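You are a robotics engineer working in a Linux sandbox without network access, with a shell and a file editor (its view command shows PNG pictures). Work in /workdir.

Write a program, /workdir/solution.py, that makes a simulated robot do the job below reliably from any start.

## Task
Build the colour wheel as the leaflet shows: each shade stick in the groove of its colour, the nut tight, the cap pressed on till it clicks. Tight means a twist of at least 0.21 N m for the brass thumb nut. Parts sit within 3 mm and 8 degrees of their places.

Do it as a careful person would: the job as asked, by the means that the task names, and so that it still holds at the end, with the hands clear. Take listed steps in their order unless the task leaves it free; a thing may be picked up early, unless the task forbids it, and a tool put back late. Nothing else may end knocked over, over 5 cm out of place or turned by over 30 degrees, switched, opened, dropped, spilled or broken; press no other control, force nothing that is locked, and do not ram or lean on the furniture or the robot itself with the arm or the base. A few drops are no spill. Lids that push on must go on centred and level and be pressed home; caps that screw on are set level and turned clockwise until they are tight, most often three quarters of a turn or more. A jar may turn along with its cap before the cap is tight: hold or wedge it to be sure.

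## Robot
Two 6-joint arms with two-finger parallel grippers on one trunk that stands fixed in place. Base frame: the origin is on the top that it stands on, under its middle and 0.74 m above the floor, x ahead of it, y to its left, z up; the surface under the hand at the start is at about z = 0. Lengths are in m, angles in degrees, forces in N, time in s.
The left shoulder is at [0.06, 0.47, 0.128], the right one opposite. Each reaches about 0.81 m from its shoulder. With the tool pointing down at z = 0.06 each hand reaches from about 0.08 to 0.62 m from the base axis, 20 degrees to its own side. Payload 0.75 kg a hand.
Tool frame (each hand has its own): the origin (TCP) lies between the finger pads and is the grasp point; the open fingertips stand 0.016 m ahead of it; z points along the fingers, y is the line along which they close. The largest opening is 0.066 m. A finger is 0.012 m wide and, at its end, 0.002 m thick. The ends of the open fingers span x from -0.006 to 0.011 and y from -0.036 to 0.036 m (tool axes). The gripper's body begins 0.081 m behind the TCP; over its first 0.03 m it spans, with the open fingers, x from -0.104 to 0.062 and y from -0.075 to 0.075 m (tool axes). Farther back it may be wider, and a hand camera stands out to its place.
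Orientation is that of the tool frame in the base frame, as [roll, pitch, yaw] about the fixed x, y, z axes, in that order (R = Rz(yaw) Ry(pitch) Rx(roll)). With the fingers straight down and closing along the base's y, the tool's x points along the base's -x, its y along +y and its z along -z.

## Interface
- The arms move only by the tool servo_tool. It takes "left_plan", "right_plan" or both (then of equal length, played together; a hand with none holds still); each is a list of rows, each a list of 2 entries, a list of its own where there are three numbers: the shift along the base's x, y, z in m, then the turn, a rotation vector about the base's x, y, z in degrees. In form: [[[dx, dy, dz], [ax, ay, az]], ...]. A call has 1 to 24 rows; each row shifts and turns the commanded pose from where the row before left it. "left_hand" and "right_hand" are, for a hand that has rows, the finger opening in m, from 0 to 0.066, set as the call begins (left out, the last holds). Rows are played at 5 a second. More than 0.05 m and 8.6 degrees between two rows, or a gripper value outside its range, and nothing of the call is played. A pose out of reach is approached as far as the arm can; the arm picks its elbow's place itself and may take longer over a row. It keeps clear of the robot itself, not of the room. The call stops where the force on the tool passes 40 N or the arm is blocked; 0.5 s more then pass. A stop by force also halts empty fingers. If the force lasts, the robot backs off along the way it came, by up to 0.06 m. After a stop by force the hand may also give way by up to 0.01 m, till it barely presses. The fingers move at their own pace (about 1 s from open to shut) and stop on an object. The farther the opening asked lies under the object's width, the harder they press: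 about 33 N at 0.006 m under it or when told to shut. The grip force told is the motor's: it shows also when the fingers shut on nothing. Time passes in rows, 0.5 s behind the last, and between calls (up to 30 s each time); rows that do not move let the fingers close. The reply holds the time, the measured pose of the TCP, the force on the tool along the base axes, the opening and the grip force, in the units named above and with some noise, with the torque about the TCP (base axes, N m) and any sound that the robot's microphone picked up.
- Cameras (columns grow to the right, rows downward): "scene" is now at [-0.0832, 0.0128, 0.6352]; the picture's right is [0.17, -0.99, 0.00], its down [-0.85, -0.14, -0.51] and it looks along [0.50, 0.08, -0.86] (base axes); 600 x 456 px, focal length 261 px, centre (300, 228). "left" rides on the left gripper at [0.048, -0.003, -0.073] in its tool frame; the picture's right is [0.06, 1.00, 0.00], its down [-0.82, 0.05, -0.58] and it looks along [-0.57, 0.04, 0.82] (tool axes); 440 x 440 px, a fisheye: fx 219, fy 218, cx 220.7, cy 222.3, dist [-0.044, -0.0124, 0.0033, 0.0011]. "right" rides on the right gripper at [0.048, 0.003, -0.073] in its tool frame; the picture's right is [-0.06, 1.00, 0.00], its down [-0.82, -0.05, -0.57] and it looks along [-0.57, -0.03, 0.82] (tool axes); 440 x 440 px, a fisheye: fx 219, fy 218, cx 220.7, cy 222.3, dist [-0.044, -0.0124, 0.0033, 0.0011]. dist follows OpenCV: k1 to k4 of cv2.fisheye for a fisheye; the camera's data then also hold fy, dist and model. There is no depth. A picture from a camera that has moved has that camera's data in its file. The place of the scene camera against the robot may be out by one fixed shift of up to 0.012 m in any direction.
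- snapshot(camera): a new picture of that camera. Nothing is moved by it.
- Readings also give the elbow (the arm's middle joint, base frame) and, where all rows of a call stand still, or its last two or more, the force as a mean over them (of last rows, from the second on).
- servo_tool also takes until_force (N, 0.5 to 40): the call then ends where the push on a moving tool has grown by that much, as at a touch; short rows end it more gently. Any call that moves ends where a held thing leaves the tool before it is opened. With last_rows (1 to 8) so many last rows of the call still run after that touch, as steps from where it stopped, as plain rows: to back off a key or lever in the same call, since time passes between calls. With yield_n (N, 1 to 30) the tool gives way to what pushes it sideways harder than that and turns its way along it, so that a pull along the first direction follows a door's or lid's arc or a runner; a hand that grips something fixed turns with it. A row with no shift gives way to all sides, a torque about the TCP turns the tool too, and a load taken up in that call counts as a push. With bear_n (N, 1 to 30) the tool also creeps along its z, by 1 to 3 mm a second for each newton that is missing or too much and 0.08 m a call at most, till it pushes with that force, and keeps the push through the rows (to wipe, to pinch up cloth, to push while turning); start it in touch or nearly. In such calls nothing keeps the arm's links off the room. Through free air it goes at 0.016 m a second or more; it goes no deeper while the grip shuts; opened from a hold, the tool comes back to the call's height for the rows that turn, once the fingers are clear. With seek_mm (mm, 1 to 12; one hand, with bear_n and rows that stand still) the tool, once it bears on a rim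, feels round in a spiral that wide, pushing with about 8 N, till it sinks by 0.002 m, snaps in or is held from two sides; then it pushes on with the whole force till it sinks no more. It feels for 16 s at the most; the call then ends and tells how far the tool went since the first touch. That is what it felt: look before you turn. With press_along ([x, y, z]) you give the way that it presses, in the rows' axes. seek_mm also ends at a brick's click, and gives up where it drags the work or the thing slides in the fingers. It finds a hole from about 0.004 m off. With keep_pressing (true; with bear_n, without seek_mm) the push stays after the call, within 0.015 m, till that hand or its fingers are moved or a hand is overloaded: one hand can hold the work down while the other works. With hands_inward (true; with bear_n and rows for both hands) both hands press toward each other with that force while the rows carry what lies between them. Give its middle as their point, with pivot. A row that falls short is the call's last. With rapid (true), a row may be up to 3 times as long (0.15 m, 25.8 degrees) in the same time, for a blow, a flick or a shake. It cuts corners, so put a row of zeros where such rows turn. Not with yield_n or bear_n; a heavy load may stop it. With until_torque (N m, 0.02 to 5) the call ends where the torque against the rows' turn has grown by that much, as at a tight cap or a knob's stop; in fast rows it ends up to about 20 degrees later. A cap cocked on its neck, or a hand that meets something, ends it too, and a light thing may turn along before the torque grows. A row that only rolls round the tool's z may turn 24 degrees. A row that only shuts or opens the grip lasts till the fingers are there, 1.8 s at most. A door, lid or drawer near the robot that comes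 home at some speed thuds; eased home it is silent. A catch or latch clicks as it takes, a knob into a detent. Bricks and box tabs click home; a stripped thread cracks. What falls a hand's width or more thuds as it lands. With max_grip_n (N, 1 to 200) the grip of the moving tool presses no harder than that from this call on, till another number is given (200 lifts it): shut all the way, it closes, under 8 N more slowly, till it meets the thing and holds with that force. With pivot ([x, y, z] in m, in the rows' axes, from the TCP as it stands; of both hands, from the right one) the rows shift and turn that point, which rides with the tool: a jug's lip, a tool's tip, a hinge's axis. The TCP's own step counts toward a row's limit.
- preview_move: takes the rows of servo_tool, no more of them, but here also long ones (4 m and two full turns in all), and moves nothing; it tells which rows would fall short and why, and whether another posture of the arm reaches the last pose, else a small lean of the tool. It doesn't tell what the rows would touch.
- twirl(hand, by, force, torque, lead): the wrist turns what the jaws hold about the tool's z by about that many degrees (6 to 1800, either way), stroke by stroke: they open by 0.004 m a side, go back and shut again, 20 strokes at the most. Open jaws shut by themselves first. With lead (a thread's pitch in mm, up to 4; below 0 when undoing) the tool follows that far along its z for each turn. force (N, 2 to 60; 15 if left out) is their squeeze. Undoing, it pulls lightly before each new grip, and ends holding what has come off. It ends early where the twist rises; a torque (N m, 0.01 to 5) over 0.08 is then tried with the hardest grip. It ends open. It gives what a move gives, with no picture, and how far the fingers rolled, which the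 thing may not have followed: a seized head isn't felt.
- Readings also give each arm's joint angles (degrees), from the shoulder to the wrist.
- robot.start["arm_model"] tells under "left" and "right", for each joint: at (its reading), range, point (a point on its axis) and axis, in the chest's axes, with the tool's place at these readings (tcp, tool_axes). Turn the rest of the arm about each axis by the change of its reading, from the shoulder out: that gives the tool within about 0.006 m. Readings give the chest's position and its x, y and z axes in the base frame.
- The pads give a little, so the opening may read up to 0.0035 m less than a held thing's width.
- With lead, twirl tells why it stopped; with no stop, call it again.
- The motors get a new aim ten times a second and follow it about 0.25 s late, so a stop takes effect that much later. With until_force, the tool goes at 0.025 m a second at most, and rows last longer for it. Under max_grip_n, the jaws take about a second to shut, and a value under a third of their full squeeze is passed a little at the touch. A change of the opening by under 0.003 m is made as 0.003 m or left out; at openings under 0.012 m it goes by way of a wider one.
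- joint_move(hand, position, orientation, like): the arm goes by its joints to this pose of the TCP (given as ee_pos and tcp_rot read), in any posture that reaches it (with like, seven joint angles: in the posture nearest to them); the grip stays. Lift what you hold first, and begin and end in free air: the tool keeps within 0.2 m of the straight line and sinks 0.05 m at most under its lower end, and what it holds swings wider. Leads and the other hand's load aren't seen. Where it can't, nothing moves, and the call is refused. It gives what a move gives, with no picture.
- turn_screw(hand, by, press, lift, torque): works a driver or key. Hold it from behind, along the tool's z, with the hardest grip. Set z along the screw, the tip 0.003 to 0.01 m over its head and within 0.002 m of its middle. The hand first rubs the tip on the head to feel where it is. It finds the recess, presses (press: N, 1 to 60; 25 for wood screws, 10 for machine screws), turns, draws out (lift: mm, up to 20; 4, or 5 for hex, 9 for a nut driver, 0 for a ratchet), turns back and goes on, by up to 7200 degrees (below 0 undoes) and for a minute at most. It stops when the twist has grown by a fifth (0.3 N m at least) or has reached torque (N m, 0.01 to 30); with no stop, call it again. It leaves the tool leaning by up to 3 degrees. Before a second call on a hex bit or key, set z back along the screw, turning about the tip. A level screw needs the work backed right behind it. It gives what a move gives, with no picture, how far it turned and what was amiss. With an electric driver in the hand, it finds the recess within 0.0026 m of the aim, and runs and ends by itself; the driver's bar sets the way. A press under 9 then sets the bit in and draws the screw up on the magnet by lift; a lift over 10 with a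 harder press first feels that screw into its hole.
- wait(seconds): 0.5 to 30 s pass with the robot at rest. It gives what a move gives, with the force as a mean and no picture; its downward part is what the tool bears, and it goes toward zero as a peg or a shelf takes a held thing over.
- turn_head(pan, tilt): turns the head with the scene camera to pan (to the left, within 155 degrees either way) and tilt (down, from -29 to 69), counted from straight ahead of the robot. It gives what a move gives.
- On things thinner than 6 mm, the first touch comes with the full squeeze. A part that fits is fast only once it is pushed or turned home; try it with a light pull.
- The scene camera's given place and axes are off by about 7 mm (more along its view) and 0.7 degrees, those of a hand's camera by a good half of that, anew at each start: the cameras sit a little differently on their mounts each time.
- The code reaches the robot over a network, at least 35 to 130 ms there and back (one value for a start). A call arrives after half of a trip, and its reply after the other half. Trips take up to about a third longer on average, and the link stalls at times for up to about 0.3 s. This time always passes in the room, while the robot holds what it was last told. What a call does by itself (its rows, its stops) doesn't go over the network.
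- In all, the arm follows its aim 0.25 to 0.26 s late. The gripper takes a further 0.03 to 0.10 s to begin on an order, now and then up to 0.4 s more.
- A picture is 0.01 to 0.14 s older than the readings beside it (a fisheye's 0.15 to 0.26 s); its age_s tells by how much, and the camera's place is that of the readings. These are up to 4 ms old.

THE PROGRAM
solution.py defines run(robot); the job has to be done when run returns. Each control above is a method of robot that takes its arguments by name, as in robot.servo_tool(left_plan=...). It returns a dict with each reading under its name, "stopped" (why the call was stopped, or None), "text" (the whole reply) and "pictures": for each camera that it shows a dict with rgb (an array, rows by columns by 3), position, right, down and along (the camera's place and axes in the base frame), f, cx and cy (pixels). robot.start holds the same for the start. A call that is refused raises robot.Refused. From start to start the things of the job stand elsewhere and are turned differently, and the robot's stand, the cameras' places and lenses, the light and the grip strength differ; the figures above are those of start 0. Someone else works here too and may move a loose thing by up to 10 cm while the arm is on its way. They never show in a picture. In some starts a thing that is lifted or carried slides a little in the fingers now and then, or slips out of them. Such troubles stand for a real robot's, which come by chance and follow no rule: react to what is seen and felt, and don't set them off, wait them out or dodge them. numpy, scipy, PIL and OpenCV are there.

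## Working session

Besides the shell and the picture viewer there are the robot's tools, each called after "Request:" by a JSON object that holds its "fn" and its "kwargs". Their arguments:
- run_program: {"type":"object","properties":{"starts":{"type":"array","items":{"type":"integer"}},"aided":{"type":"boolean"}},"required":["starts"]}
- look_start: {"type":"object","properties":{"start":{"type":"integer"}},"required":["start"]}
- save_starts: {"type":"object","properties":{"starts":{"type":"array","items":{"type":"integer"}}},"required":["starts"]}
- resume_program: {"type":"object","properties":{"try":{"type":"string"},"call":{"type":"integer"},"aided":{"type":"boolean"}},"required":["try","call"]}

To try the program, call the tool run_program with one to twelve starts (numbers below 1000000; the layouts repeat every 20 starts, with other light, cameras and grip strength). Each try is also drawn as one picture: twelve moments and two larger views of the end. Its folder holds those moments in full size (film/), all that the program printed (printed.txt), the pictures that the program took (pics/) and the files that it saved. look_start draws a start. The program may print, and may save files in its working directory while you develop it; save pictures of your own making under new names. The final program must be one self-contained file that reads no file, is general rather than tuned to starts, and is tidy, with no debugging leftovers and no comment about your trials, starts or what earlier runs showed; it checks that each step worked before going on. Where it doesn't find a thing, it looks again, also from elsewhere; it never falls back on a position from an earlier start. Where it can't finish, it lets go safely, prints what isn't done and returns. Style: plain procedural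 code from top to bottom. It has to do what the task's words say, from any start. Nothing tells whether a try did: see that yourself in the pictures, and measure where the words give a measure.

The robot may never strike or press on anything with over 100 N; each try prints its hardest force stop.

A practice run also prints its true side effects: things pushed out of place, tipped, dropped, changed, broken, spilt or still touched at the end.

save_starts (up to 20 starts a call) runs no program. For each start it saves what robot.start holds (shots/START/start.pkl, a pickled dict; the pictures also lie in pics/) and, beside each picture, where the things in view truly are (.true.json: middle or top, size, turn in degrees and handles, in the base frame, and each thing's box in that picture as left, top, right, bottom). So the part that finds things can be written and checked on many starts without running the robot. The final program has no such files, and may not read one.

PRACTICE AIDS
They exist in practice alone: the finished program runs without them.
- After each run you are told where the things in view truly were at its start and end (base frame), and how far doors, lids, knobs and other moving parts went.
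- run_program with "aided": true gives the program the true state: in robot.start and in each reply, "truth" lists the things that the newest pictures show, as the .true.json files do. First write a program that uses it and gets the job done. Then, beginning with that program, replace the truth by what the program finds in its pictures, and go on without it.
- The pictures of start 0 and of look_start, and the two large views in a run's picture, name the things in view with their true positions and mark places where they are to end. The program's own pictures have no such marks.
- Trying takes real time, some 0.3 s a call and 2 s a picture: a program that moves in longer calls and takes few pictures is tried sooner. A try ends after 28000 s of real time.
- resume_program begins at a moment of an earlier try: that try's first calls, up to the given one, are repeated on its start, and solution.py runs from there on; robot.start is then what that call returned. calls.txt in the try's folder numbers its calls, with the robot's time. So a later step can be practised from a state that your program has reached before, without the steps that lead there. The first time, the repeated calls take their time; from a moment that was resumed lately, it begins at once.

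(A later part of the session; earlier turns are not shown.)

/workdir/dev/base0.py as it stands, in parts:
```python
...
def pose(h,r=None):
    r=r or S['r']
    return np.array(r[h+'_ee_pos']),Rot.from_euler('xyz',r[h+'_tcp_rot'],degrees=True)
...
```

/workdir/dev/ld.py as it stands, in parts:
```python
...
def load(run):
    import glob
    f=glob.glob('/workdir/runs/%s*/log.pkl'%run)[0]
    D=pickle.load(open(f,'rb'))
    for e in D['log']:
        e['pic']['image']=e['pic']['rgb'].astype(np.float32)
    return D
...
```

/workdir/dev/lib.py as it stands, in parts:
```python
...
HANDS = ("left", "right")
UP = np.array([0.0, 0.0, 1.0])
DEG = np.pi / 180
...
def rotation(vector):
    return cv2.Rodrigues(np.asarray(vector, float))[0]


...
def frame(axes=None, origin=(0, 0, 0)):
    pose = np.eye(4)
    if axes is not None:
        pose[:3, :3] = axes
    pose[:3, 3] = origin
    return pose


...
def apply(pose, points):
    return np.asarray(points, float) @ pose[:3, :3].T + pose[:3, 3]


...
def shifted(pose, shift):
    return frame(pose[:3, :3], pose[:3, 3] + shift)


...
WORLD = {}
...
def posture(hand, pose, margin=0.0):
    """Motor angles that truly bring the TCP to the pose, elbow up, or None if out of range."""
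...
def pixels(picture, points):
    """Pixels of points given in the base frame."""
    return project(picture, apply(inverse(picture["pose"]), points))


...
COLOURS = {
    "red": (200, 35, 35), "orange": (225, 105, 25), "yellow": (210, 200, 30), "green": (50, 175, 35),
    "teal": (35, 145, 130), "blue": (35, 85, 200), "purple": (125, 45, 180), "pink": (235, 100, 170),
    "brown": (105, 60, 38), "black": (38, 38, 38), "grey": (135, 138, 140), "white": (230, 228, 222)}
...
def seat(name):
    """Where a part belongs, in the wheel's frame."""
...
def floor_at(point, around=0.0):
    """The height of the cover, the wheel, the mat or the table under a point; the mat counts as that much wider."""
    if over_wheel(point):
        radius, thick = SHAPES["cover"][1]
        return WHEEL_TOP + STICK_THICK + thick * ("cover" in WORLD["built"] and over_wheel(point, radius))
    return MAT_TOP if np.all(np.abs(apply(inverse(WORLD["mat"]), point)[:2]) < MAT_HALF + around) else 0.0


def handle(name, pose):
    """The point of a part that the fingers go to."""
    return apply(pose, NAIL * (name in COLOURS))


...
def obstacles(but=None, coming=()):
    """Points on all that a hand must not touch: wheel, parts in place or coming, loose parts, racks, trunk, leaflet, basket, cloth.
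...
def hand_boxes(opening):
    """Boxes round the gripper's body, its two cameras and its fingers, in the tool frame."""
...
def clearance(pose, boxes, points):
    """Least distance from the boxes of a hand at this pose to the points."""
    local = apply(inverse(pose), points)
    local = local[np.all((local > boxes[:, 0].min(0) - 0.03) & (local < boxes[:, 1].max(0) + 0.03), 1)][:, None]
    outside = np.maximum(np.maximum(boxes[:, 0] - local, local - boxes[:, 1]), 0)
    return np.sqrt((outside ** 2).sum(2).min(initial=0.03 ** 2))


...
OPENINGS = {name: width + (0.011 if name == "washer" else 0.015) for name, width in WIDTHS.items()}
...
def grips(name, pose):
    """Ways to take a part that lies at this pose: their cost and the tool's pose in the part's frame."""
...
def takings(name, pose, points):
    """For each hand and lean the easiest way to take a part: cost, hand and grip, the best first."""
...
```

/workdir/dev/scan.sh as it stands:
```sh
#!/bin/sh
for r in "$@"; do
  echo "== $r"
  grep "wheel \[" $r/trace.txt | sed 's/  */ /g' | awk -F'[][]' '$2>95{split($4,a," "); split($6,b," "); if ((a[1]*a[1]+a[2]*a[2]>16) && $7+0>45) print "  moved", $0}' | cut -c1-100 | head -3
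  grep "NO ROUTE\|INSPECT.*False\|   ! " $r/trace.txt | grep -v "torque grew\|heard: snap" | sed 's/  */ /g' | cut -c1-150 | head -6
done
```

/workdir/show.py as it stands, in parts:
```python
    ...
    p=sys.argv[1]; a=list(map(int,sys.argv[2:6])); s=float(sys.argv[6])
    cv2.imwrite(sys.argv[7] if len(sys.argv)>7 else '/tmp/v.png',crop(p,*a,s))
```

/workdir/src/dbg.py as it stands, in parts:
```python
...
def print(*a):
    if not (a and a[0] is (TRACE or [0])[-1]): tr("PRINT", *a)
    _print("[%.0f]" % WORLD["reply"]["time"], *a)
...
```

```bash
cd /workdir && grep -n "PLAN red" runs/066_start602/trace.txt | head -3; awk '/READY/{f=1} f' runs/066_start602/trace.txt | cut -c1-220 | head -90
```

```text
142:[101] PLAN red 3.9 3.9 left [63.   0.   9.7] [180.   7. 180.]
143:[101] PLAN red 5.6 3.6 right [63.3  0.  14.2] [180.   6. 180.]
144:[101] PLAN red 5.6 3.6 right [63.3  0.  14.2] [180.   6. 180.]
[82] READY call 51 [367.7  -3.   46. ] [-0.1  0.3 -0.2] 11
[90]   travel left [240. 340. 230.] [180.   0. 180.] err [-0.1 -0.6 -1.5] [-0.1  0.1 -0.3] F [ 6.1 -4.7  4.3]
[90] look 22 scene call 53
[101]   travel left [415.9 237.3  70.9] [180.    0.  146.2] err [ 0.2  0.3 -0.2] [-0.1 -0.1  0.2] F [ 2.2 -1.   4.7]
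[101] look 23 left call 56
[101]    see red [ 0.1  5.3 -1.6] [-0.4 -2.3 -5.5] at [390.2 214.7  18.4] [-0.4 -2.3 90.5]
[101]   INSPECT red [395.4 215.2  20. ] [ 0.  0. 96.] True
[101] PLAN red 3.9 3.9 left [63.   0.   9.7] [180.   7. 180.]
[101] PLAN red 5.6 3.6 right [63.3  0.  14.2] [180.   6. 180.]
[101] PLAN red 5.6 3.6 right [63.3  0.  14.2] [180.   6. 180.]
[101] PLAN red 5.6 3.6 right [63.3  0.  14.2] [180.   6. 180.]
[101] PLAN red 5.6 3.6 right [63.3  0.  14.2] [180.   6. 180.]
[101] PLAN red 5.6 3.6 right [63.3  0.  14.2] [180.   6. 180.]
[101] PLAN red 5.6 3.6 right [63.3  0.  14.2] [180.   6. 180.]
[101] PLAN red 5.6 3.6 right [63.3  0.  14.2] [180.   6. 180.]
[101] PLAN red 5.6 3.6 right [63.3  0.  14.2] [180.   6. 180.]
[101] PLAN red 5.6 3.6 right [63.3  0.  14.2] [180.   6. 180.]
[101] PLAN red 5.6 3.6 right [63.3  0.  14.2] [180.   6. 180.]
[101] PLAN red 5.6 3.6 right [63.3  0.  14.2] [180.   6. 180.]
[101] PLAN red 5.6 3.6 right [63.3  0.  14.2] [180.   6. 180.]
[101] PLAN red 6.4 4.4 left [63.3  0.  14.2] [180.   6. 180.]
[101] PLAN red 5.6 3.6 right [63.3  0.  14.2] [180.   6. 180.]
[101] PLAN red 5.6 3.6 right [63.3  0.  14.2] [180.   6. 180.]
[101] PLAN red 5.6 3.6 right [63.3  0.  14.2] [180.   6. 180.]
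[101] PLAN red 5.6 3.6 right [63.3  0.  14.2] [180.   6. 180.]
[101] PLAN red 5.6 3.6 right [63.3  0.  14.2] [180.   6. 180.]
[101] PLAN red 5.6 3.6 right [63.3  0.  14.2] [180.   6. 180.]
[101] PLAN red 5.6 3.6 right [63.3  0.  14.2] [180.   6. 180.]
[101] PLAN red 5.6 3.6 right [63.3  0.  14.2] [180.   6. 180.]
[101] PLAN red 5.6 3.6 right [63.3  0.  14.2] [180.   6. 180.]
[101] PLAN red 5.6 3.6 right [63.3  0.  14.2] [180.   6. 180.]
[101] PLAN red 5.6 3.6 right [63.3  0.  14.2] [180.   6. 180.]
[101] PLAN red 5.6 3.6 right [63.3  0.  14.2] [180.   6. 180.]
[101] PLAN red 5.6 3.6 right [63.3  0.  14.2] [180.   6. 180.]
[101] PLAN red 5.6 3.6 right [63.3  0.  14.2] [180.   6. 180.]
[101] PLAN red 5.6 3.6 right [63.3  0.  14.2] [180.   6. 180.]
[101] PLAN red 5.6 3.6 right [63.3  0.  14.2] [180.   6. 180.]
[101] PLAN red 5.6 3.6 right [63.3  0.  14.2] [180.   6. 180.]
[101] PLAN red 5.6 3.6 right [63.3  0.  14.2] [180.   6. 180.]
[101] PLAN red 5.6 3.6 right [63.3  0.  14.2] [180.   6. 180.]
[101] PLAN red 5.6 3.6 right [63.3  0.  14.2] [180.   6. 180.]
[101] PLAN red 5.6 3.6 right [63.3  0.  14.2] [180.   6. 180.]
[101] PLAN red 5.6 3.6 right [63.3  0.  14.2] [180.   6. 180.]
[101] PLAN red 5.6 3.6 right [63.3  0.  14.2] [180.   6. 180.]
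[101] PLAN red 5.6 3.6 right [63.3  0.  14.2] [180.   6. 180.]
[101] PLAN red 5.6 3.6 right [63.3  0.  14.2] [180.   6. 180.]
[101] PLAN red 5.6 3.6 right [63.3  0.  14.2] [180.   6. 180.]
[101] PLAN red 5.6 3.6 right [63.3  0.  14.2] [180.   6. 180.]
[101] PLAN red 5.6 3.6 right [63.3  0.  14.2] [180.   6. 180.]
[101] PLAN red 5.6 3.6 right [63.3  0.  14.2] [180.   6. 180.]
[101] PLAN red 6.4 4.4 left [63.3  0.  14.2] [180.   6. 180.]
[101] PLAN red 5.6 3.6 right [63.3  0.  14.2] [180.   6. 180.]
[101] PLAN red 5.6 3.6 right [63.3  0.  14.2] [180.   6. 180.]
[101] PLAN red 5.6 3.6 right [63.3  0.  14.2] [180.   6. 180.]
[101] PLAN red 5.6 3.6 right [63.3  0.  14.2] [180.   6. 180.]
[101] PLAN red 5.6 3.6 right [63.3  0.  14.2] [180.   6. 180.]
[101] PLAN red 5.6 3.6 right [63.3  0.  14.2] [180.   6. 180.]
[101] PLAN red 5.6 3.6 right [63.3  0.  14.2] [180.   6. 180.]
[101] PLAN red 5.6 3.6 right [63.3  0.  14.2] [180.   6. 180.]
[101] PLAN red 5.6 3.6 right [63.3  0.  14.2] [180.   6. 180.]
[101] PLAN red 5.6 3.6 right [63.3  0.  14.2] [180.   6. 180.]
[101] PLAN red 5.6 3.6 right [63.3  0.  14.2] [180.   6. 180.]
[101] PLAN red 5.6 3.6 right [63.3  0.  14.2] [180.   6. 180.]
[101] PLAN red 5.6 3.6 right [63.3  0.  14.2] [180.   6. 180.]
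[101] PLAN red 6.4 4.4 left [63.3  0.  14.2] [180.   6. 180.]
[101] PLAN red 5.6 3.6 right [63.3  0.  14.2] [180.   6. 180.]
[101] PLAN red 5.6 3.6 right [63.3  0.  14.2] [180.   6. 180.]
[101] PLAN red 5.6 3.6 right [63.3  0.  14.2] [180.   6. 180.]
[101] PLAN red 5.6 3.6 right [63.3  0.  14.2] [180.   6. 180.]
[101] PLAN red 5.6 3.6 right [63.3  0.  14.2] [180.   6. 180.]
[101] PLAN red 5.6 3.6 right [63.3  0.  14.2] [180.   6. 180.]
[101] PLAN red 5.6 3.6 right [63.3  0.  14.2] [180.   6. 180.]
[101] PLAN red 5.6 3.6 right [63.3  0.  14.2] [180.   6. 180.]
[101] PLAN red 5.6 3.6 right [63.3  0.  14.2] [180.   6. 180.]
[101] PLAN red 5.6 3.6 right [63.3  0.  14.2] [180.   6. 180.]
[101] PLAN red 6.4 4.4 left [63.3  0.  14.2] [180.   6. 180.]
[101] PLAN red 5.6 3.6 right [63.3  0.  14.2] [180.   6. 180.]
[101] PLAN red 5.6 3.6 right [63.3  0.  14.2] [180.   6. 180.]
[101] PLAN red 5.6 3.6 right [63.3  0.  14.2] [180.   6. 180.]
[101] PLAN red 5.6 3.6 right [63.3  0.  14.2] [180.   6. 180.]
[101] PLAN red 5.6 3.6 right [63.3  0.  14.2] [180.   6. 180.]
[101] PLAN red 5.6 3.6 right [63.3  0.  14.2] [180.   6. 180.]
[101] PLAN red 5.6 3.6 right [63.3  0.  14.2] [180.   6. 180.]
[101] PLAN red 5.6 3.6 right [63.3  0.  14.2] [180.   6. 180.]
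[101] PLAN red 5.6 3.6 right [63.3  0.  14.2] [180.   6. 180.]
[101] PLAN red 5.6 3.6 right [63.3  0.  14.2] [180.   6. 180.]
[101] PLAN red 6.4 4.4 left [63.3  0.  14.2] [180.   6. 180.]
[101] PLAN red 5.6 3.6 right [63.3  0.  14.2] [180.   6. 180.]
[101] PLAN red 5.6 3.6 right [63.3  0.  14.2] [180.   6. 180.]
[101] PLAN red 5.6 3.6 right [63.3  0.  14.2] [180.   6. 180.]
```

```bash
cd /workdir && dev/scan.sh runs/066_*; cat dev/strip.py; cat dev/off.py; cat dev/ed.py
```

```text
== runs/066_start600
== runs/066_start601
== runs/066_start602
== runs/066_start605
  moved [611] wheel [-1.7 3.8 -4. ] [0.4 0. 0. ] 61
  moved [611] wheel [-1.7 3.8 -4.6] [ 0.9 -0.6 0. ] 64
  moved [648] wheel [ 2.4 -3.5 4.4] [-0.8 0.5 -0. ] 130
== runs/066_start606
== runs/066_start608
[624] ! stopped in row 8 (left hand): the held thing left the tool; the commanded pose is now the measured one ['stopped in row 8 (left hand): the hel
== runs/066_start609
== runs/066_start611
  moved [922] wheel [2.4 5.5 0. ] [-3.4 1. -4.7] 65
== runs/066_start612
== runs/066_start617
"""Contact sheet of a run's pictures between two picture numbers: strip.py RUN first last [size]."""
import sys, json, glob, os
import numpy as np, cv2
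run, a, b = sys.argv[1], int(sys.argv[2]), int(sys.argv[3])
size = int(sys.argv[4]) if len(sys.argv) > 4 else 220
box = [int(v) for v in sys.argv[5].split(",")] if len(sys.argv) > 5 else None
files = sorted(glob.glob("/workdir/runs/%s/pics/*.png" % run), key=lambda f: int(os.path.basename(f).split("_")[0]))
files = [f for f in files if a <= int(os.path.basename(f).split("_")[0]) <= b]
tiles = []
for f in files:
    im = cv2.imread(f)
    if box and "scene" not in f:
        im = im[box[1]:box[3], box[0]:box[2]]
    t = cv2.resize(im, (size, size), interpolation=cv2.INTER_AREA if im.shape[0] > size else cv2.INTER_CUBIC)
    cv2.putText(t, os.path.basename(f)[:-4], (3, 14), 0, 0.45, (0, 255, 255), 1)
    tiles.append(t)
per = 1320 // size
tiles += [np.zeros_like(tiles[0])] * (-len(tiles) % per)
cv2.imwrite("/tmp/strip.png", np.vstack([np.hstack(tiles[i:i + per]) for i in range(0, len(tiles), per)]))
print(len(files))
import sys; sys.path.insert(0,'/workdir')
from dev.ld import *
from dev.lib import *
import json, time
class R: pass
def truth(s):
    tr=json.load(open(f'/workdir/shots/{s}/pics/000_scene.true.json')); return tr['things'] if isinstance(tr,dict) else tr
def begin(s, places=True):
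    r=R(); r.start=pickle.load(open(f'/workdir/shots/{s}/start.pkl','rb')); set_up(r); P={}
    for t in truth(s):
        w=t['name'].split()
        if w[-1]=='stick': P[w[0]]=frame(turn_z(t['yaw']*DEG),np.r_[t['centre'][:2],0.02])@frame(None,[-0.033,0,0]); yaw=t['yaw'] if w[0]=='red' else locals().get('yaw')
        elif w[-1] in SHAPES: P[w[-1]]=frame(None,np.r_[t['centre'][:2],t['foot_top_z'][0]])
        elif w[-1]=='stand': WORLD['wheel']=frame(turn_z((t['yaw']+90)*DEG),np.r_[t['centre'][:2],0.0475])
    WORLD['mat']=frame(turn_z((yaw-90)*DEG),np.r_[np.mean([P[c][:2,3] for c in COLOURS],0),0])
    if places: WORLD['places']=P
    p=dict(r.start['pictures']['scene']); p['pose']=camera_pose(p); p['image']=p['rgb'].astype(np.float32)
    return p,P
def at(D,i):
    w,a=pickle.loads(D['log'][i]['state']); WORLD.clear(); WORLD.update(attempt=0, dice=np.random.RandomState(0)); WORLD.update(w); ARMS.update(a); return D['log'][i]['pic']
def draw(im,p,pts,s=1,col=(0,0,255)):
    for u,v in pixels(p,pts): cv2.circle(im,(int(round(((u+.5)*s-.5)*16)),int(round(((v+.5)*s-.5)*16))),10,col,-1,cv2.LINE_AA,4)
def sub(f,a,b):
    f='/workdir/src/'+f; s=open(f).read(); assert s.count(a)==1,(f,a,s.count(a)); open(f,'w').write(s.replace(a,b))
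def swap(f,start,end,new):
    f='/workdir/src/'+f; s=open(f).read(); a=s.index(start); b=s.index(end,a+1) if end else len(s); open(f,'w').write(s[:a]+new+s[b:])
```

```bash
cd /workdir && awk '/READY/{f=1} f' runs/066_start602/trace.txt | grep -v "PLAN" | cut -c1-220 | sed -n 6,90p; head -40 runs/066_start602/trace.txt | grep -c calib; grep calib runs/066_start602/trace.txt | tail -3
```

```text
[101]    see red [ 0.1  5.3 -1.6] [-0.4 -2.3 -5.5] at [390.2 214.7  18.4] [-0.4 -2.3 90.5]
[101]   INSPECT red [395.4 215.2  20. ] [ 0.  0. 96.] True
[138]   travel left [389.6 277.8  63.2] [180.    7.  -89.5] err [-0.1 -0.5  1.2] [-0.1  0.1 -0. ] F [ 0.7 -1.   3.8]
[138] look 24 left call 60
[138]    see red [-0.   0.8  4.5] [ 0.4  5.9 -0.5] at [389.4 214.7  22.9] [ 0.4  5.9 90. ]
[140]    step err [-0.1  0.2  0.9] [ 0.1 -0.  -0.1] F [ 1.2 -1.2  4.1]
[140] look 25 left call 63
[140]    see red [ 0.2 -0.  -0.7] [ 0.1 -0.4 -0. ] at [389.4 214.8  22.2] [ 0.5  5.5 90. ]
[142]    step err [ 0.1 -0.2  1.2] [-0.1  0.  -0.1] F [1.9 0.1 5.3]
[143]    fingers 0.0 0.0122 17.3
[145] look 26 left call 68
[145]    see red [-0.4  0.6 -1.2] [ 0.6 -2.   0.3] at [389.3 214.1  38.6] [ 0.9  3.7 90.2]
[145]    held [63.6  0.2  1.5] [-179.4   -5.   179.8] in seat [-12.1 217.2  -8.3] [ 0.6  3.6 90.4]
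[151]   travel left [462.7  -3.1  83.7] [-174.3   11.7 -179.9] err [ 0.7  1.  -1.1] [-0.  -0.3  0.1] F [-3.5  4.7  1.5]
[151] look 27 left call 71
[151]    see red [ 0.1 -0.3 -0.3] [0.3 0.2 0.4] at [400.   -4.3  70.4] [-4.8 -6.2  0.1]
[151]    held [63.6 -0.1  1.8] [-179.1   -5.2  179.3] in seat [-0.7 -1.2 23.1] [-4.7 -6.5  0.3]
[151]    wheel [-0.   0.3  0.2] [ 0.3 -0.2  0.1] 89
[153]    step err [ 0.4 -0.1 -0.5] [ 0.1 -0.2 -0. ] F [ 16.5 -21.5   1.5]
[153] look 28 left call 74
[153]    see red [ 0.   0.2 -1. ] [ 0.2 -1.2 -0.2] at [400.4  -2.5  55.7] [-4.7 -7.9 -0.3]
[153]    held [63.6  0.2  2.9] [-178.9   -3.9  179.6] in seat [-0.3  0.6  8.4] [-4.6 -8.2 -0.1]
[153]    wheel [0.1 0.5 0.1] [ 0.3 -0.2  0.1] 101
[155]    step err [-0.1  0.9 -0.3] [0.2 0.  0.2] F [-14.1  17.5  -0.6]
[155] look 29 left call 77
[155]    see red [0.1 0.4 2.1] [-0.2  1.7 -0.4] at [400.7  -2.7  50.2] [-5.2 -5.3 -0.8]
[155]    held [63.4  0.6  0.7] [-179.1   -5.7  180. ] in seat [0.1 0.4 2.9] [-5.1 -5.6 -0.6]
[155]    wheel [-0.1  0.7  0.3] [ 0.1 -0.2 -0.1] 82
[156]    fingers 0.0274 0.0272 0.1
[158] look 30 left call 80
[158]    wheel [0.  0.4 0.3] [0.4 0.  0.2] 92
[158]    see red [ 2.2 -1.3  7.9] [-0.7  9.7 -1. ] at [402.9  -4.   55.5] [-0.5 10.  -1. ]
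[158]    misplaced red [2.51 7.94 9.69 0.96]
[158] PRINT Trouble with the red stick: the red stick is not seen in its place.
[164]   travel left [240. 340. 230.] [180.   0. 180.] err [ 0.6 -3.  -1.7] [ 0.1  0.1 -0.1] F [ 5.3 -5.4  2.9]
[164] look 31 scene call 84
[172]   travel right [441.    0.5 101.7] [ 180.    15.  -158.7] err [0.4 0.4 1.2] [ 0.2 -0.1 -0.1] F [16.2 23.3  2.3]
[172] look 32 right call 87
[172]    wheel [ 0.4 -0.4  0.1] [-0.2  0.1  0. ] 159
[172]    see red [ 2.4 -0.7  3.7] [ 1.3  5.5 -1.2] at [403.5  -4.2  51. ] [ 1.   5.9 -1.4]
[172]    misplaced red [2.52 3.66 5.63 1.22]
[173]   travel right [440.9   0.6 107.8] [-180.    15.  -158.7] err [0.8 0.  2.2] [ 0.1 -0.2  0. ] F [-13.1 -20.   -3.6]
[173] look 33 right call 89
[173]    see red [ 2.6 -1.  -1.2] [1.9 9.1 0.1] at [403.4  -3.9  49.3] [-3.3  3.8 -1.5]
[173]   INSPECT red [400.7  -2.7  50.2] [-5.2 -5.3 -0.8] True
[173] PRINT Trouble with the red stick: no hand reaches the red stick.
[188]   travel right [ 240. -340.  230.] [180.   0. 180.] err [ 0.   0.7 -1.7] [ 0.1 -0.1 -0. ] F [8.5 4.8 3.3]
[188] look 34 scene call 94
[196]   travel left [446.6  -3.8 103.1] [180.   15.  158.3] err [ 1.8 -0.3  1.2] [ 0.2 -0.1 -0.2] F [-13.6  18.8  -4. ]
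[196] look 35 left call 97
[196]    wheel [0.  0.4 0.3] [ 0.2 -0.3  0.1] 155
[196]    see red None at None
[196]    misplaced red [inf inf inf inf]
[202]   travel left [240. 340. 230.] [180.   0. 180.] err [ 2.4 -0.4  0.3] [ 0.   0.2 -0.2] F [ 7.5 -4.2  3.5]
[206]   travel right [431.5 -30.6 124.4] [-180.   30.  -99.] err [ 0.4  0.3 -0.1] [ 0.2  0.1 -0.2] F [-11.  -11.   -1.1]
[206] look 36 right call 101
[206]    see red [-0.6  0.9  3.6] [2.9 4.2 0.2] at [403.   -2.8  52.9] [-0.4  8.  -1.5]
[206]   INSPECT red [403.4  -3.9  49.3] [-3.3  3.8 -1.5] True
[206] PRINT Trouble with the red stick: no hand reaches the red stick.
[218]   travel right [ 240. -340.  230.] [180.   0. 180.] err [2.1 0.9 0.8] [ 0.  -0.2  0.1] F [6.6 6.8 3.7]
[218] look 37 scene call 105
[225]   travel right [403.9   0.4  93.2] [180.  -10.   -8.7] err [-0.1 -0.1 -1.3] [-0.2  0.   0.1] F [-12.3 -20.7  -5.1]
[225] look 38 right call 108
[225]    wheel [-0.   0.3  0.6] [-0.1 -0.1 -0. ] 193
[225]    see red [ 0.6 -1.2  2.7] [ 0.   0.6 -1.2] at [401.3  -4.   50.7] [-0.2  0.7 -1.4]
[225]    misplaced red [1.34 2.75 0.57 1.15]
[234]   travel right [443.    0.1 102.9] [-180.    15.  -158.9] err [-0.   2.9 -0.4] [ 0.2 -0.1  0.1] F [17.7 22.7  3.3]
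[234] look 39 right call 112
[234]    see red [ 1.  -1.7  0.7] [1.  1.4 0.9] at [404.1  -4.5  53.5] [ 0.7  9.4 -0.6]
[234]   INSPECT red [403.   -2.8  52.9] [-0.4  8.  -1.5] True
[234] PRINT Trouble with the red stick: no hand reaches the red stick.
[249]   travel right [ 240. -340.  230.] [180.   0. 180.] err [-0.2 -0.6  0.1] [ 0.1 -0.  -0.1] F [8.6 4.5 3.5]
[249] look 40 scene call 117
[256]   travel right [441.    0.5 101.7] [ 180.    15.  -158.7] err [-0.2  0.8  1.3] [0.3 0.1 0.1] F [16.5 23.1  3.1]
[256] look 41 right call 120
[256]    wheel [ 0.2 -0.2  0.2] [-0.2  0.   0.1] 162
[256]    see red [ 3.9 -0.4  1.5] [ 1.1  5.6 -1.2] at [404.8  -3.7  48.9] [ 0.7  5.9 -1.4]
[256]    misplaced red [3.94 1.46 5.7  1.25]
[260]   travel right [435.1 -10.  129.5] [-180.   15.  -99.] err [-0.3  0.4 -0.6] [ 0.2 -0.1  0.1] F [11.2 12.6  0.9]
[260] look 42 right call 122
[260]    see red [-1.2  0.6 -1.1] [ 0.8 -0.4  0.5] at [402.7  -3.9  52.6] [ 1.6  8.9 -0.1]
[260]   INSPECT red [404.1  -4.5  53.5] [ 0.7  9.4 -0.6] True
[260] PRINT Trouble with the red stick: no hand reaches the red stick.
[273]   travel right [ 240. -340.  230.] [180.   0. 180.] err [ 0.9  0.4 -0.8] [ 0.2  0.2 -0.1] F [8.9 4.6 3.5]
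[273] look 43 scene call 126
9
[56]    calib cost 39.4 [367.6  -3.2  46.2] [-0.2  0.3 -0.2]
[60]    calib cost 40.2 [367.9  -2.9  46.2] [-0.1  0.3 -0.2]
[62]    calib cost 42.0 [367.7  -3.   46. ] [-0.1  0.3 -0.2]
```

```bash
cd /workdir && ls runs/066_start602/pics | head -60 | tr '\n' ' '; cat runs/066_start602/calls.txt | sed -n 68,92p | cut -c1-150
```

```text
000_left.json 000_left.png 000_right.json 000_right.png 000_scene.json 000_scene.png 008_scene.json 008_scene.png 010_left.json 010_left.png 013_left.json 013_left.png 015_left.json 015_left.png 017_left.json 017_left.png 020_left.json 020_left.png 022_left.json 022_left.png 024_left.json 024_left.png 027_left.json 027_left.png 029_left.json 029_left.png 033_right.json 033_right.png 036_right.json 036_right.png 038_right.json 038_right.png 041_right.json 041_right.png 043_right.json 043_right.png 046_right.json 046_right.png 048_right.json 048_right.png 051_right.json 051_right.png 053_right.json 053_right.png 056_scene.json 056_scene.png 058_right.json 058_right.png 062_left.json 062_left.png 065_scene.json 065_scene.png 069_left.json 069_left.png 074_left.json 074_left.png 078_left.json 078_left.png 083_left.json 083_left.png 68 145.2 s snapshot
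69 146.6 s servo_tool
70 150.6 s servo_tool
71 150.6 s snapshot
72 151.7 s joint_move
73 152.8 s wait
74 152.8 s snapshot
75 153.7 s joint_move
76 154.8 s wait
77 154.8 s snapshot
78 156.1 s servo_tool
79 157.8 s servo_tool
80 157.9 s snapshot
81 158.8 s joint_move
82 159.6 s joint_move
83 163.8 s servo_tool
84 163.9 s snapshot
85 170.3 s servo_tool
86 171.7 s servo_tool
87 171.7 s snapshot
88 173.3 s servo_tool
89 173.4 s snapshot
90 181.2 s joint_move
91 182.0 s joint_move
92 187.5 s servo_tool
```

```bash
cd /workdir && cat > /tmp/v.py <<'E'
import sys; sys.path.insert(0,'/workdir')
from dev.off import *
D=pickle.load(open('/workdir/runs/066_start602/log.pkl','rb'))
tiles=[]
for i in (27,28,29,30,32,35,38,42):
    p=at(D,i); im=p['rgb'][...,::-1].copy()
    c=pixels(p, apply(WORLD['wheel']@seat('red'), [0.02,0,0])).astype(int)
    x0,y0=np.clip(c-70,0,300)
    t=cv2.resize(im[y0:y0+140,x0:x0+140],(420,420),interpolation=cv2.INTER_CUBIC)
    u=(pixels(p, apply(WORLD['wheel']@seat('red'), [0,0,0]))-[x0,y0]+.5)*3-.5
    cv2.circle(t,tuple(int(v) for v in u),2,(0,255,0),-1)
    cv2.putText(t,str(i),(3,14),0,.5,(0,255,255),1); tiles.append(t)
cv2.imwrite('/tmp/v.png',np.vstack([np.hstack(tiles[:4]),np.hstack(tiles[4:])]))
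E
python3 /tmp/v.py
```

```text
(no output)
```

View /tmp/v.png

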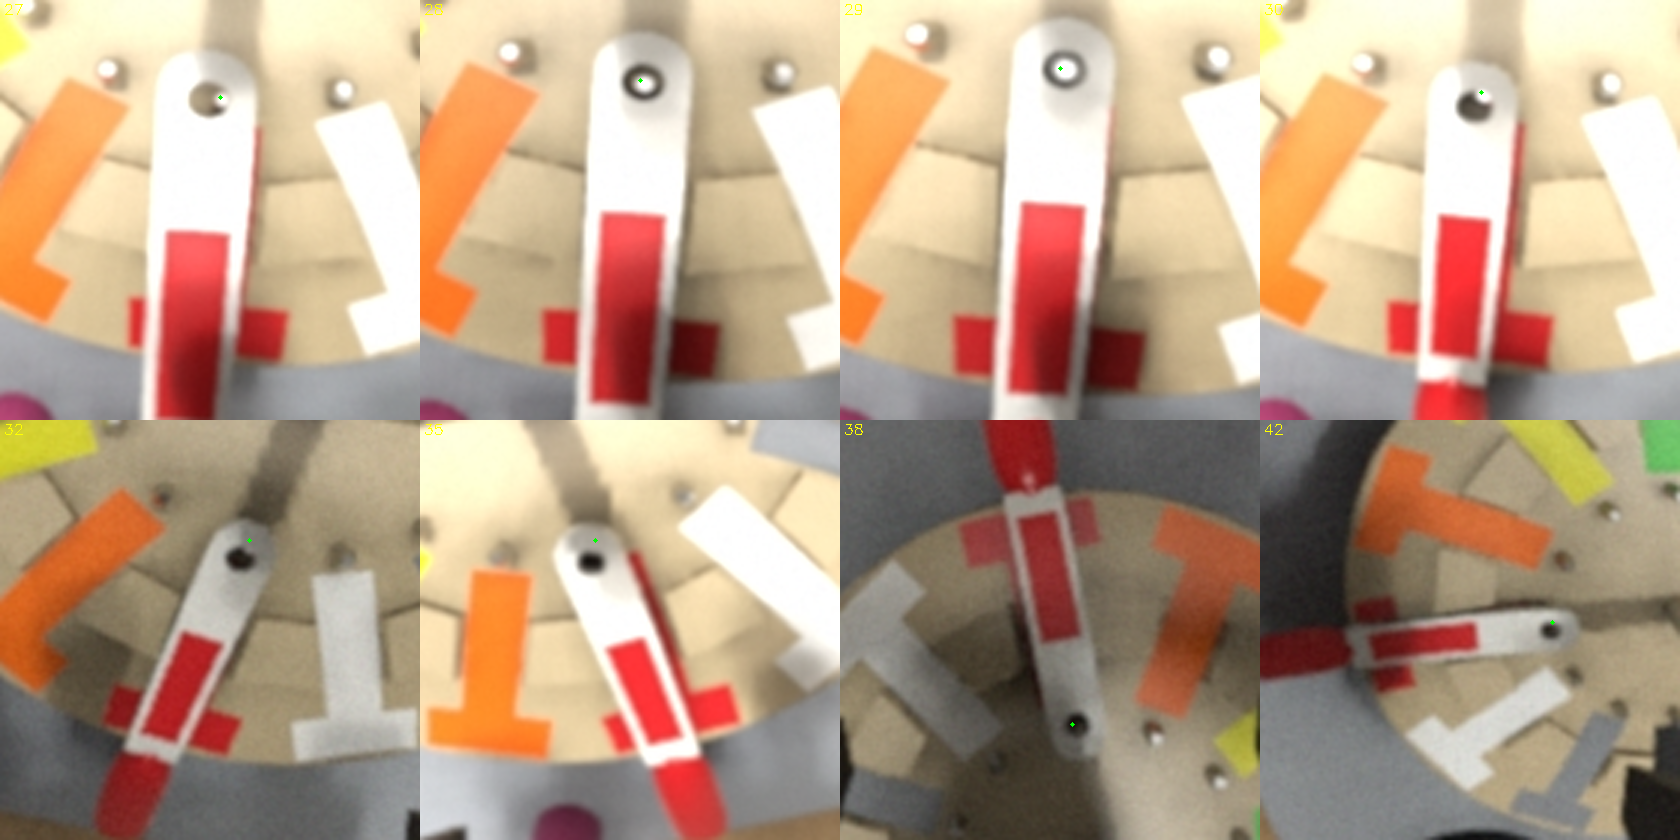

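```bash
cd /workdir && grep -l "stick is not seen in its place" runs/0[4-6]*/printed.txt | head -20; cat > /tmp/g.py <<'E'
import sys; sys.path.insert(0,'/workdir')
from dev.off import *
np.set_printoptions(precision=1,suppress=True,linewidth=200)
D=pickle.load(open('/workdir/runs/066_start602/log.pkl','rb'))
for i in (34,37,40):
    at(D,i); pose=WORLD['places']['red']; print(pose[:3,3]*1e3, handle('red',pose)*1e3, floor_at(handle('red',pose),0.01))
    pts=obstacles('red')
    for cost,g in list(grips('red',pose))[::6]:
        for h in HANDS:
            T=pose@g
            print('  ',cost,h,[posture(h,shifted(T,UP*z),2*DEG) is not None for z in (0.02,0)], round(clearance(T,hand_boxes(OPENINGS['red']),pts)*1e3,1), 'lean',round(np.arccos(-T[2,2])/DEG), T[:3,2].round(2))
E
python3 /tmp/g.py
python3 - <<'E'
import glob,re,numpy as np
rows=[]
for f in sorted(glob.glob('/workdir/runs/06[3-6]_*/trace.txt')+glob.glob('/workdir/runs/05*/trace.txt')):
    L=open(f).read().split('\n'); last=None
    for k,l in enumerate(L):
        if ' held ' in l and 'in seat' in l:
            v=re.findall(r'\[([^\]]*)\]',l); last=[np.array(x.split(),float) for x in v[1:]]
        m=re.search(r'misplaced (\w+) \[([^\]]*)\]',l)
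        if m and last is not None and m.group(1) not in('cover','sleeve','washer','nut','cap'):
            rows.append((f.split('/')[3],m.group(1),last[2],last[3],np.array(m.group(2).split(),float))); last=None
print(len(rows))
z=np.array([r[2][2] for r in rows]); p=np.array([r[3][1] for r in rows]); ro=np.array([r[3][0] for r in rows])
print('z pct',np.percentile(z,[1,10,50,90,99]),'pitch',np.percentile(p,[1,10,50,90,99]))
for r in rows:
    if not np.all(r[4]<[1.8,2,6,5]) or (r[2][2]>2.3): print(r)
print((p<-4.5).sum(), z[p<-4.5].round(1))
E
```

```text
runs/040_start104/printed.txt
runs/066_start602/printed.txt
[403.4  -3.9  49.3] [465.2  -5.5  45.2] 0.008
   0 left [False, False] 5.1 lean 5 [ 0.1 -0.1 -1. ]
   0 right [False, False] 5.1 lean 5 [ 0.1 -0.1 -1. ]
   1 left [False, False] 4.1 lean 9 [ 0.1 -0.1 -1. ]
   1 right [False, False] 4.1 lean 9 [ 0.1 -0.1 -1. ]
   2 left [False, False] 6.4 lean 5 [-0.1 -0.1 -1. ]
   2 right [False, False] 6.4 lean 5 [-0.1 -0.1 -1. ]
   9 left [False, False] 7.0 lean 5 [-0.1 -0.1 -1. ]
   9 right [False, False] 7.0 lean 5 [-0.1 -0.1 -1. ]
   11 left [False, False] 7.2 lean 5 [-0.1 -0.1 -1. ]
   11 right [False, False] 7.2 lean 5 [-0.1 -0.1 -1. ]
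[403.   -2.8  52.9] [464.4  -4.5  44.3] 0.008
   0 left [False, False] 4.9 lean 1 [-0. -0. -1.]
   0 right [False, False] 4.9 lean 1 [-0. -0. -1.]
   1 left [False, False] 4.0 lean 4 [ 0.1 -0.  -1. ]
   1 right [False, False] 4.0 lean 4 [ 0.1 -0.  -1. ]
   2 left [False, False] 0.0 lean 8 [-0.1 -0.  -1. ]
   2 right [False, False] 0.0 lean 8 [-0.1 -0.  -1. ]
   9 left [False, False] 0.0 lean 8 [-0.1 -0.  -1. ]
   9 right [False, False] 0.0 lean 8 [-0.1 -0.  -1. ]
   11 left [False, False] 0.0 lean 8 [-0.1 -0.  -1. ]
   11 right [False, False] 0.0 lean 8 [-0.1 -0.  -1. ]
[404.1  -4.5  53.5] [465.3  -5.1  43.4] 0.008
   0 left [False, False] 5.5 lean 2 [-0.  0. -1.]
   0 right [False, False] 5.5 lean 2 [-0.  0. -1.]
   1 left [False, False] 4.5 lean 3 [ 0.1  0.  -1. ]
   1 right [False, False] 4.5 lean 3 [ 0.1  0.  -1. ]
   2 left [False, False] 0.0 lean 9 [-0.2  0.  -1. ]
   2 right [False, False] 0.0 lean 9 [-0.2  0.  -1. ]
   9 left [False, False] 0.0 lean 9 [-0.2  0.  -1. ]
   9 right [False, False] 0.0 lean 9 [-0.2  0.  -1. ]
   11 left [False, False] 0.0 lean 9 [-0.2  0.  -1. ]
   11 right [False, False] 0.0 lean 9 [-0.2  0.  -1. ]
290
z pct [-14.762  -0.3     0.5     1.61    4.111] pitch [-6.911 -6.01  -1.8   -0.29   0.6  ]
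('054_start112', 'teal', array([-276.3,  -15.5,   -4.1]), array([   0.5,   -1.7, -150.3]), array([inf, inf, inf, inf]))
('054_start112', 'blue', array([ 85. , 155.7, -11.8]), array([ 0.3, -0.1, 60. ]), array([inf, inf, inf, inf]))
('058_start112', 'blue', array([172.1, -67.5, -23.2]), array([  1.2,   0.6, 170.5]), array([inf, inf, inf, inf]))
('058_start112', 'blue', array([1.2, 0.7, 4.1]), array([-0.2, -0.5, -0.3]), array([ 0.22, -0.42,  0.19,  0.09]))
('058_start112', 'purple', array([  32.1, -214.1,   -9.4]), array([ -0.2,   0. , -90.8]), array([inf, inf, inf, inf]))
('059_start116', 'red', array([-12.9, 217. , -11.5]), array([-0. ,  0.4, 90.4]), array([inf, inf, inf, inf]))
('059_start116', 'orange', array([ 121.2, -133.8,  -13.3]), array([ -0.1,  -0.6, -60. ]), array([inf, inf, inf, inf]))
('059_start116', 'yellow', array([-276.4,   11.6,  -12.8]), array([  0. ,   0.2, 150. ]), array([inf, inf, inf, inf]))
('059_start116', 'green', array([160.1, -67. , -13.1]), array([-0. , -0.1, -0.3]), array([inf, inf, inf, inf]))
('059_start116', 'teal', array([-275.8,  -14.6,  -12.2]), array([-1.000e-01, -4.000e-01, -1.494e+02]), array([inf, inf, inf, inf]))
('059_start116', 'blue', array([ 83. , 155.5, -13.2]), array([-0.1, -0.1, 59.7]), array([inf, inf, inf, inf]))
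('059_start116', 'purple', array([  35.3, -217.5,  -12.9]), array([  0.3,   0.2, -89.7]), array([inf, inf, inf, inf]))
('059_start116', 'pink', array([-224.5,  112.3,  -12.9]), array([ -0. ,  -0. , 119.7]), array([inf, inf, inf, inf]))
('059_start116', 'brown', array([-143.6,  192.3,  -13.4]), array([  0.2,  -0.4, 150.2]), array([inf, inf, inf, inf]))
('059_start116', 'black', array([184.4, -63.2, -12.3]), array([-0. ,  0.6,  0.6]), array([inf, inf, inf, inf]))
('059_start116', 'grey', array([-189.5, -115.3,  -14.3]), array([  -0.3,   -0.7, -150.4]), array([inf, inf, inf, inf]))
('059_start116', 'white', array([ 54.4, 200.2, -12.3]), array([ 0.5,  0.5, 60. ]), array([inf, inf, inf, inf]))
('065_start514', 'red', array([0.1, 0.8, 2.4]), array([-4.9, -0.9,  0. ]), array([0.1 , 0.27, 1.2 , 1.26]))
('065_start514', 'yellow', array([-181.7, -194.7,  -20.7]), array([ 0.4, -0.2, 77.6]), array([inf, inf, inf, inf]))
('065_start514', 'red', array([1.2, 0.4, 2.8]), array([ 0.1, -0.2,  0.2]), array([ 1.04, -0.95,  0.34,  0.92]))
('065_start515', 'red', array([1.8, 0.5, 3.8]), array([-0. , -0.4, -0.6]), array([0.62, 0.03, 1.98, 0.38]))
('065_start518', 'teal', array([0.8, 1.2, 2.6]), array([ 4.7, -6.5,  0.1]), array([ 0.74, -0.27,  0.7 ,  1.87]))
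('065_start518', 'red', array([ 0.3, -0.6,  4.2]), array([  0.7,  -0.2, -30.4]), array([ 0.45, -0.63,  0.59,  0.15]))
('065_start524', 'red', array([-1. , -1.1,  2.8]), array([ -0.4,  -0.7, -89.9]), array([ 0.42, -0.43,  2.  ,  0.38]))
('066_start600', 'red', array([0. , 0.2, 4.2]), array([ -0.5,   0.3, 118. ]), array([ 0.37, -0.4 ,  0.73,  0.22]))
('066_start601', 'yellow', array([-169.5, -230. ,  -18.5]), array([ 0.6,  1.1, 59.5]), array([inf, inf, inf, inf]))
('066_start601', 'red', array([-0.8, -1.4,  3. ]), array([-0.4, -0.6, -1. ]), array([ 0.45, -0.81,  1.13,  0.48]))
('066_start602', 'red', array([0.1, 0.4, 2.9]), array([-5.1, -5.6, -0.6]), array([2.51, 7.94, 9.69, 0.96]))
('066_start605', 'white', array([-0.4, -1.9,  5.4]), array([-10.1,  -6. ,  -0.2]), array([0.54, 0.23, 0.41, 1.97]))
('066_start605', 'red', array([0.3, 0.9, 2.9]), array([ -0.2,  -0.2, -31.6]), array([ 1.45, -1.58,  1.18,  0.77]))
('066_start606', 'red', array([0.4, 0.7, 4. ]), array([-0.2,  0.6, -0.7]), array([ 0.69, -0.76,  1.56,  0.03]))
('066_start608', 'red', array([ 0.3, -0.2,  2.4]), array([  -0. ,   -0.4, -150.1]), array([ 2.54, -5.58,  0.23,  0.36]))
('066_start611', 'black', array([-0. ,  0.3,  2.6]), array([-9.4, -0.6, -0.2]), array([0.94, 1.25, 2.32, 0.47]))
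48 [ 1.1  2.3  1.8  2.3  0.7  1.3  1.5  1.   1.4  1.3  0.1  1.4  1.4  1.8
  2.6  0.2  0.4  1.   0.9  0.4  0.   1.4  1.   0.8  1.6  1.6  1.  -0.2
  2.9  1.   5.4  1.6  1.1  1.1  1.2  0.1  1.2  1.5  0.8  0.6  2.   0.5
  1.2  1.5  0.3  0.7  0.2  0.1]
```

```bash
cd /workdir && cat > /tmp/g.py <<'E'
import sys; sys.path.insert(0,'/workdir')
from dev.off import *
import dev.lib as L
np.set_printoptions(precision=1,suppress=True,linewidth=200)
D=pickle.load(open('/workdir/runs/066_start602/log.pkl','rb'))
old=L.RAISED_GRIPS
for name,G in (('old',old),('new',old+((10,20,0.0065),(12,28,0.0065),(13,20,0.002),(14,28,0.002),(13,-10,0.0065),(14,-20,0.0065)))):
    L.RAISED_GRIPS=G
    for wx,wy in ((0.3677,-0.003),(0.372,-0.05),(0.37,0.05),(0.265,0),(0.175,0)):
        out=[]
        for c in COLOURS:
            at(D,34); WORLD['wheel'][:2,3]=[wx,wy]; WORLD['places']={}
            WORLD['built']=[o for o in COLOURS if o!=c]
            s=''
            for pitch,dz,dx in ((0,0,0),(4,0.003,0.002),(9,0.006,0.002),(12,0.008,0.003)):
                pose=WORLD['wheel']@seat(c)@frame(rotation([0,pitch*DEG,0]),[dx,0,dz]); WORLD['places'][c]=pose
                t=takings(c,pose,obstacles(c))[0]
                s+='.' if t[1] is None else t[1][0]
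            out.append(c+':'+s)
        print(name,wx,wy,' '.join(out))
E
python3 /tmp/g.py; grep -n "" runs/066_start605/trace.txt | grep -v PLAN | awk -F'[][]' '$2>=590 && $2<=622' | cut -c1-200
```

```text
old 0.3677 -0.003 red:.... orange:rrrr yellow:rrrr green:rrrr teal:rrrr blue:lrrr purple:lllr pink:lrrr brown:llll black:llll grey:llll white:llll
old 0.372 -0.05 red:rrr. orange:rrrr yellow:rrrr green:rrrr teal:rrrr blue:rrrr purple:rllr pink:lrrr brown:rrrr black:llll grey:llll white:r...
old 0.37 0.05 red:lll. orange:l... yellow:rrrr green:rrrr teal:llll blue:lrrr purple:lllr pink:llll brown:llll black:llll grey:llll white:llll
old 0.265 0 red:lrll orange:rrrr yellow:rrrr green:rrrr teal:llll blue:lrrr purple:llrr pink:lrrr brown:rrll black:llll grey:llll white:llll
old 0.175 0 red:lrrr orange:llll yellow:lrrr green:lrrr teal:rrrr blue:.... purple:.... pink:.... brown:llll black:llll grey:llll white:llll
new 0.3677 -0.003 red:rrrr orange:rrrr yellow:rrrr green:rrrr teal:rrrr blue:llrr purple:rlll pink:lllr brown:llll black:llll grey:llll white:llll
new 0.372 -0.05 red:rrrr orange:rrrr yellow:rrrr green:rrrr teal:rrrr blue:rrrr purple:rlll pink:llll brown:rrrr black:llll grey:llll white:rrrr
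new 0.37 0.05 red:llll orange:llll yellow:rrrr green:rrrr teal:llll blue:llll purple:lllr pink:llll brown:llll black:llll grey:llll white:llll
new 0.265 0 red:llrr orange:rrrr yellow:rrrr green:rrrr teal:lllr blue:llll purple:lllr pink:llll brown:rrll black:llll grey:llll white:llll
new 0.175 0 red:llrl orange:lrrr yellow:lrrr green:lrrr teal:lrlr blue:lllr purple:.... pink:lllr brown:llll black:llll grey:rrll white:lrrl
625:[595]   travel right [ 240. -340.  230.] [180.   0. 180.] err [0.1 0.8 0.7] [ 0.1 -0.  -0. ] F [6.7 4.7 4.5]
626:[599]   travel left [353.2 224.1  69.9] [179.3   8.  -91.2] err [ 0.3  0.3 -0.5] [-0.  -0.   0.1] F [ 1.1 -2.3  4.3]
627:[599] look 114 left call 449
628:[599]    see white [-0.7  1.  -2.5] [-0.   0.5  0.1] at [350.8 160.7  21.6] [ 0.6 -0.5 88.9]
629:[601]    step err [ 0.2 -0.3  0.1] [-0.  -0.2 -0.2] F [ 0.8 -1.5  4.3]
630:[601] look 115 left call 452
631:[601]    see white [-0.   0.  -0.5] [-0.   0.1  0. ] at [350.8 160.6  21.1] [-0.   0.1 89. ]
632:[603]    step err [ 0.5  0.6 -0.4] [-0.1  0.1  0.1] F [ 1.7 -0.6  4. ]
633:[605]    fingers 0.0 0.0122 17.0
634:[607] look 116 left call 457
635:[607]    see white [-0.2  1.   1. ] [0.1 1.6 1. ] at [350.1 160.1  37.7] [ 0.3  1.5 89.9]
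636:[607]    held [63.3  0.3  0. ] [-179.8   -8.6  179.1] in seat [ 52.5 201.7 -11.4] [ 0.6  1.3 60.9]
637:[611]   travel left [455.  -11.8  89.4] [-169.4   15.8 -150.3] err [-1.   2.3 -7.4] [ 0.8  0.4 -0.2] F [ 3.2 -3.   4.4]
638:[611] look 117 left call 460
639:[611]    see white [-0.1  0.1 -0. ] [-0.   1.3  0.1] at [403.1 -44.4  79.6] [-11.2  -5.8  29.2]
640:[611]    held [63.4  0.4  0. ] [-179.7  -10.   178.9] in seat [-0.3 -3.1 29.4] [-10.9  -5.6   0.2]
641:[611]    wheel [-1.7  3.8 -4. ] [0.4 0.  0. ] 61
642:[611]    wheel [-1.7  3.8 -4.6] [ 0.9 -0.6  0. ] 64
643:[613]    step err [ 1.  -0.6  2.1] [-0.4 -0.3  0. ] F [ 12.4 -19.2  -0.4]
644:[615]    step err [ 0.8 -0.2 -1.5] [ 0.1 -0.1  0. ] F [-1.9  2.1 -6.2]
645:[617]    step err [ 0.7 -0.   0.9] [ 0.2 -0.1  0. ] F [ 3.2 -4.   5. ]
646:[619]    step err [-0.1  0.2  1. ] [-0.2 -0.3 -0. ] F [-13.5  19.8  -2. ]
647:[621]    step err [-0.1 -0.7  0.9] [-0.1  0.1 -0.2] F [ 14.2 -19.   -0.5]
648:[621] look 118 left call 471
649:[621]    see white [0.2 0.2 4.1] [ 0.1  1.9 -0.3] at [399.8 -36.8  57.5] [-9.5 -6.4 28.5]
650:[621]    held [62.5  0.6 -3.9] [-179.7  -11.9  179.3] in seat [ 0.3  1.4 11.4] [-9.7 -5.3 -0.5]
651:[621]    wheel [ 1.1 -2.5  3.2] [ 0.  -0.1  0.2] 51
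652:[621]    wheel [ 1.1 -2.5  3.3] [ 0.  -0.   0.2] 52
```

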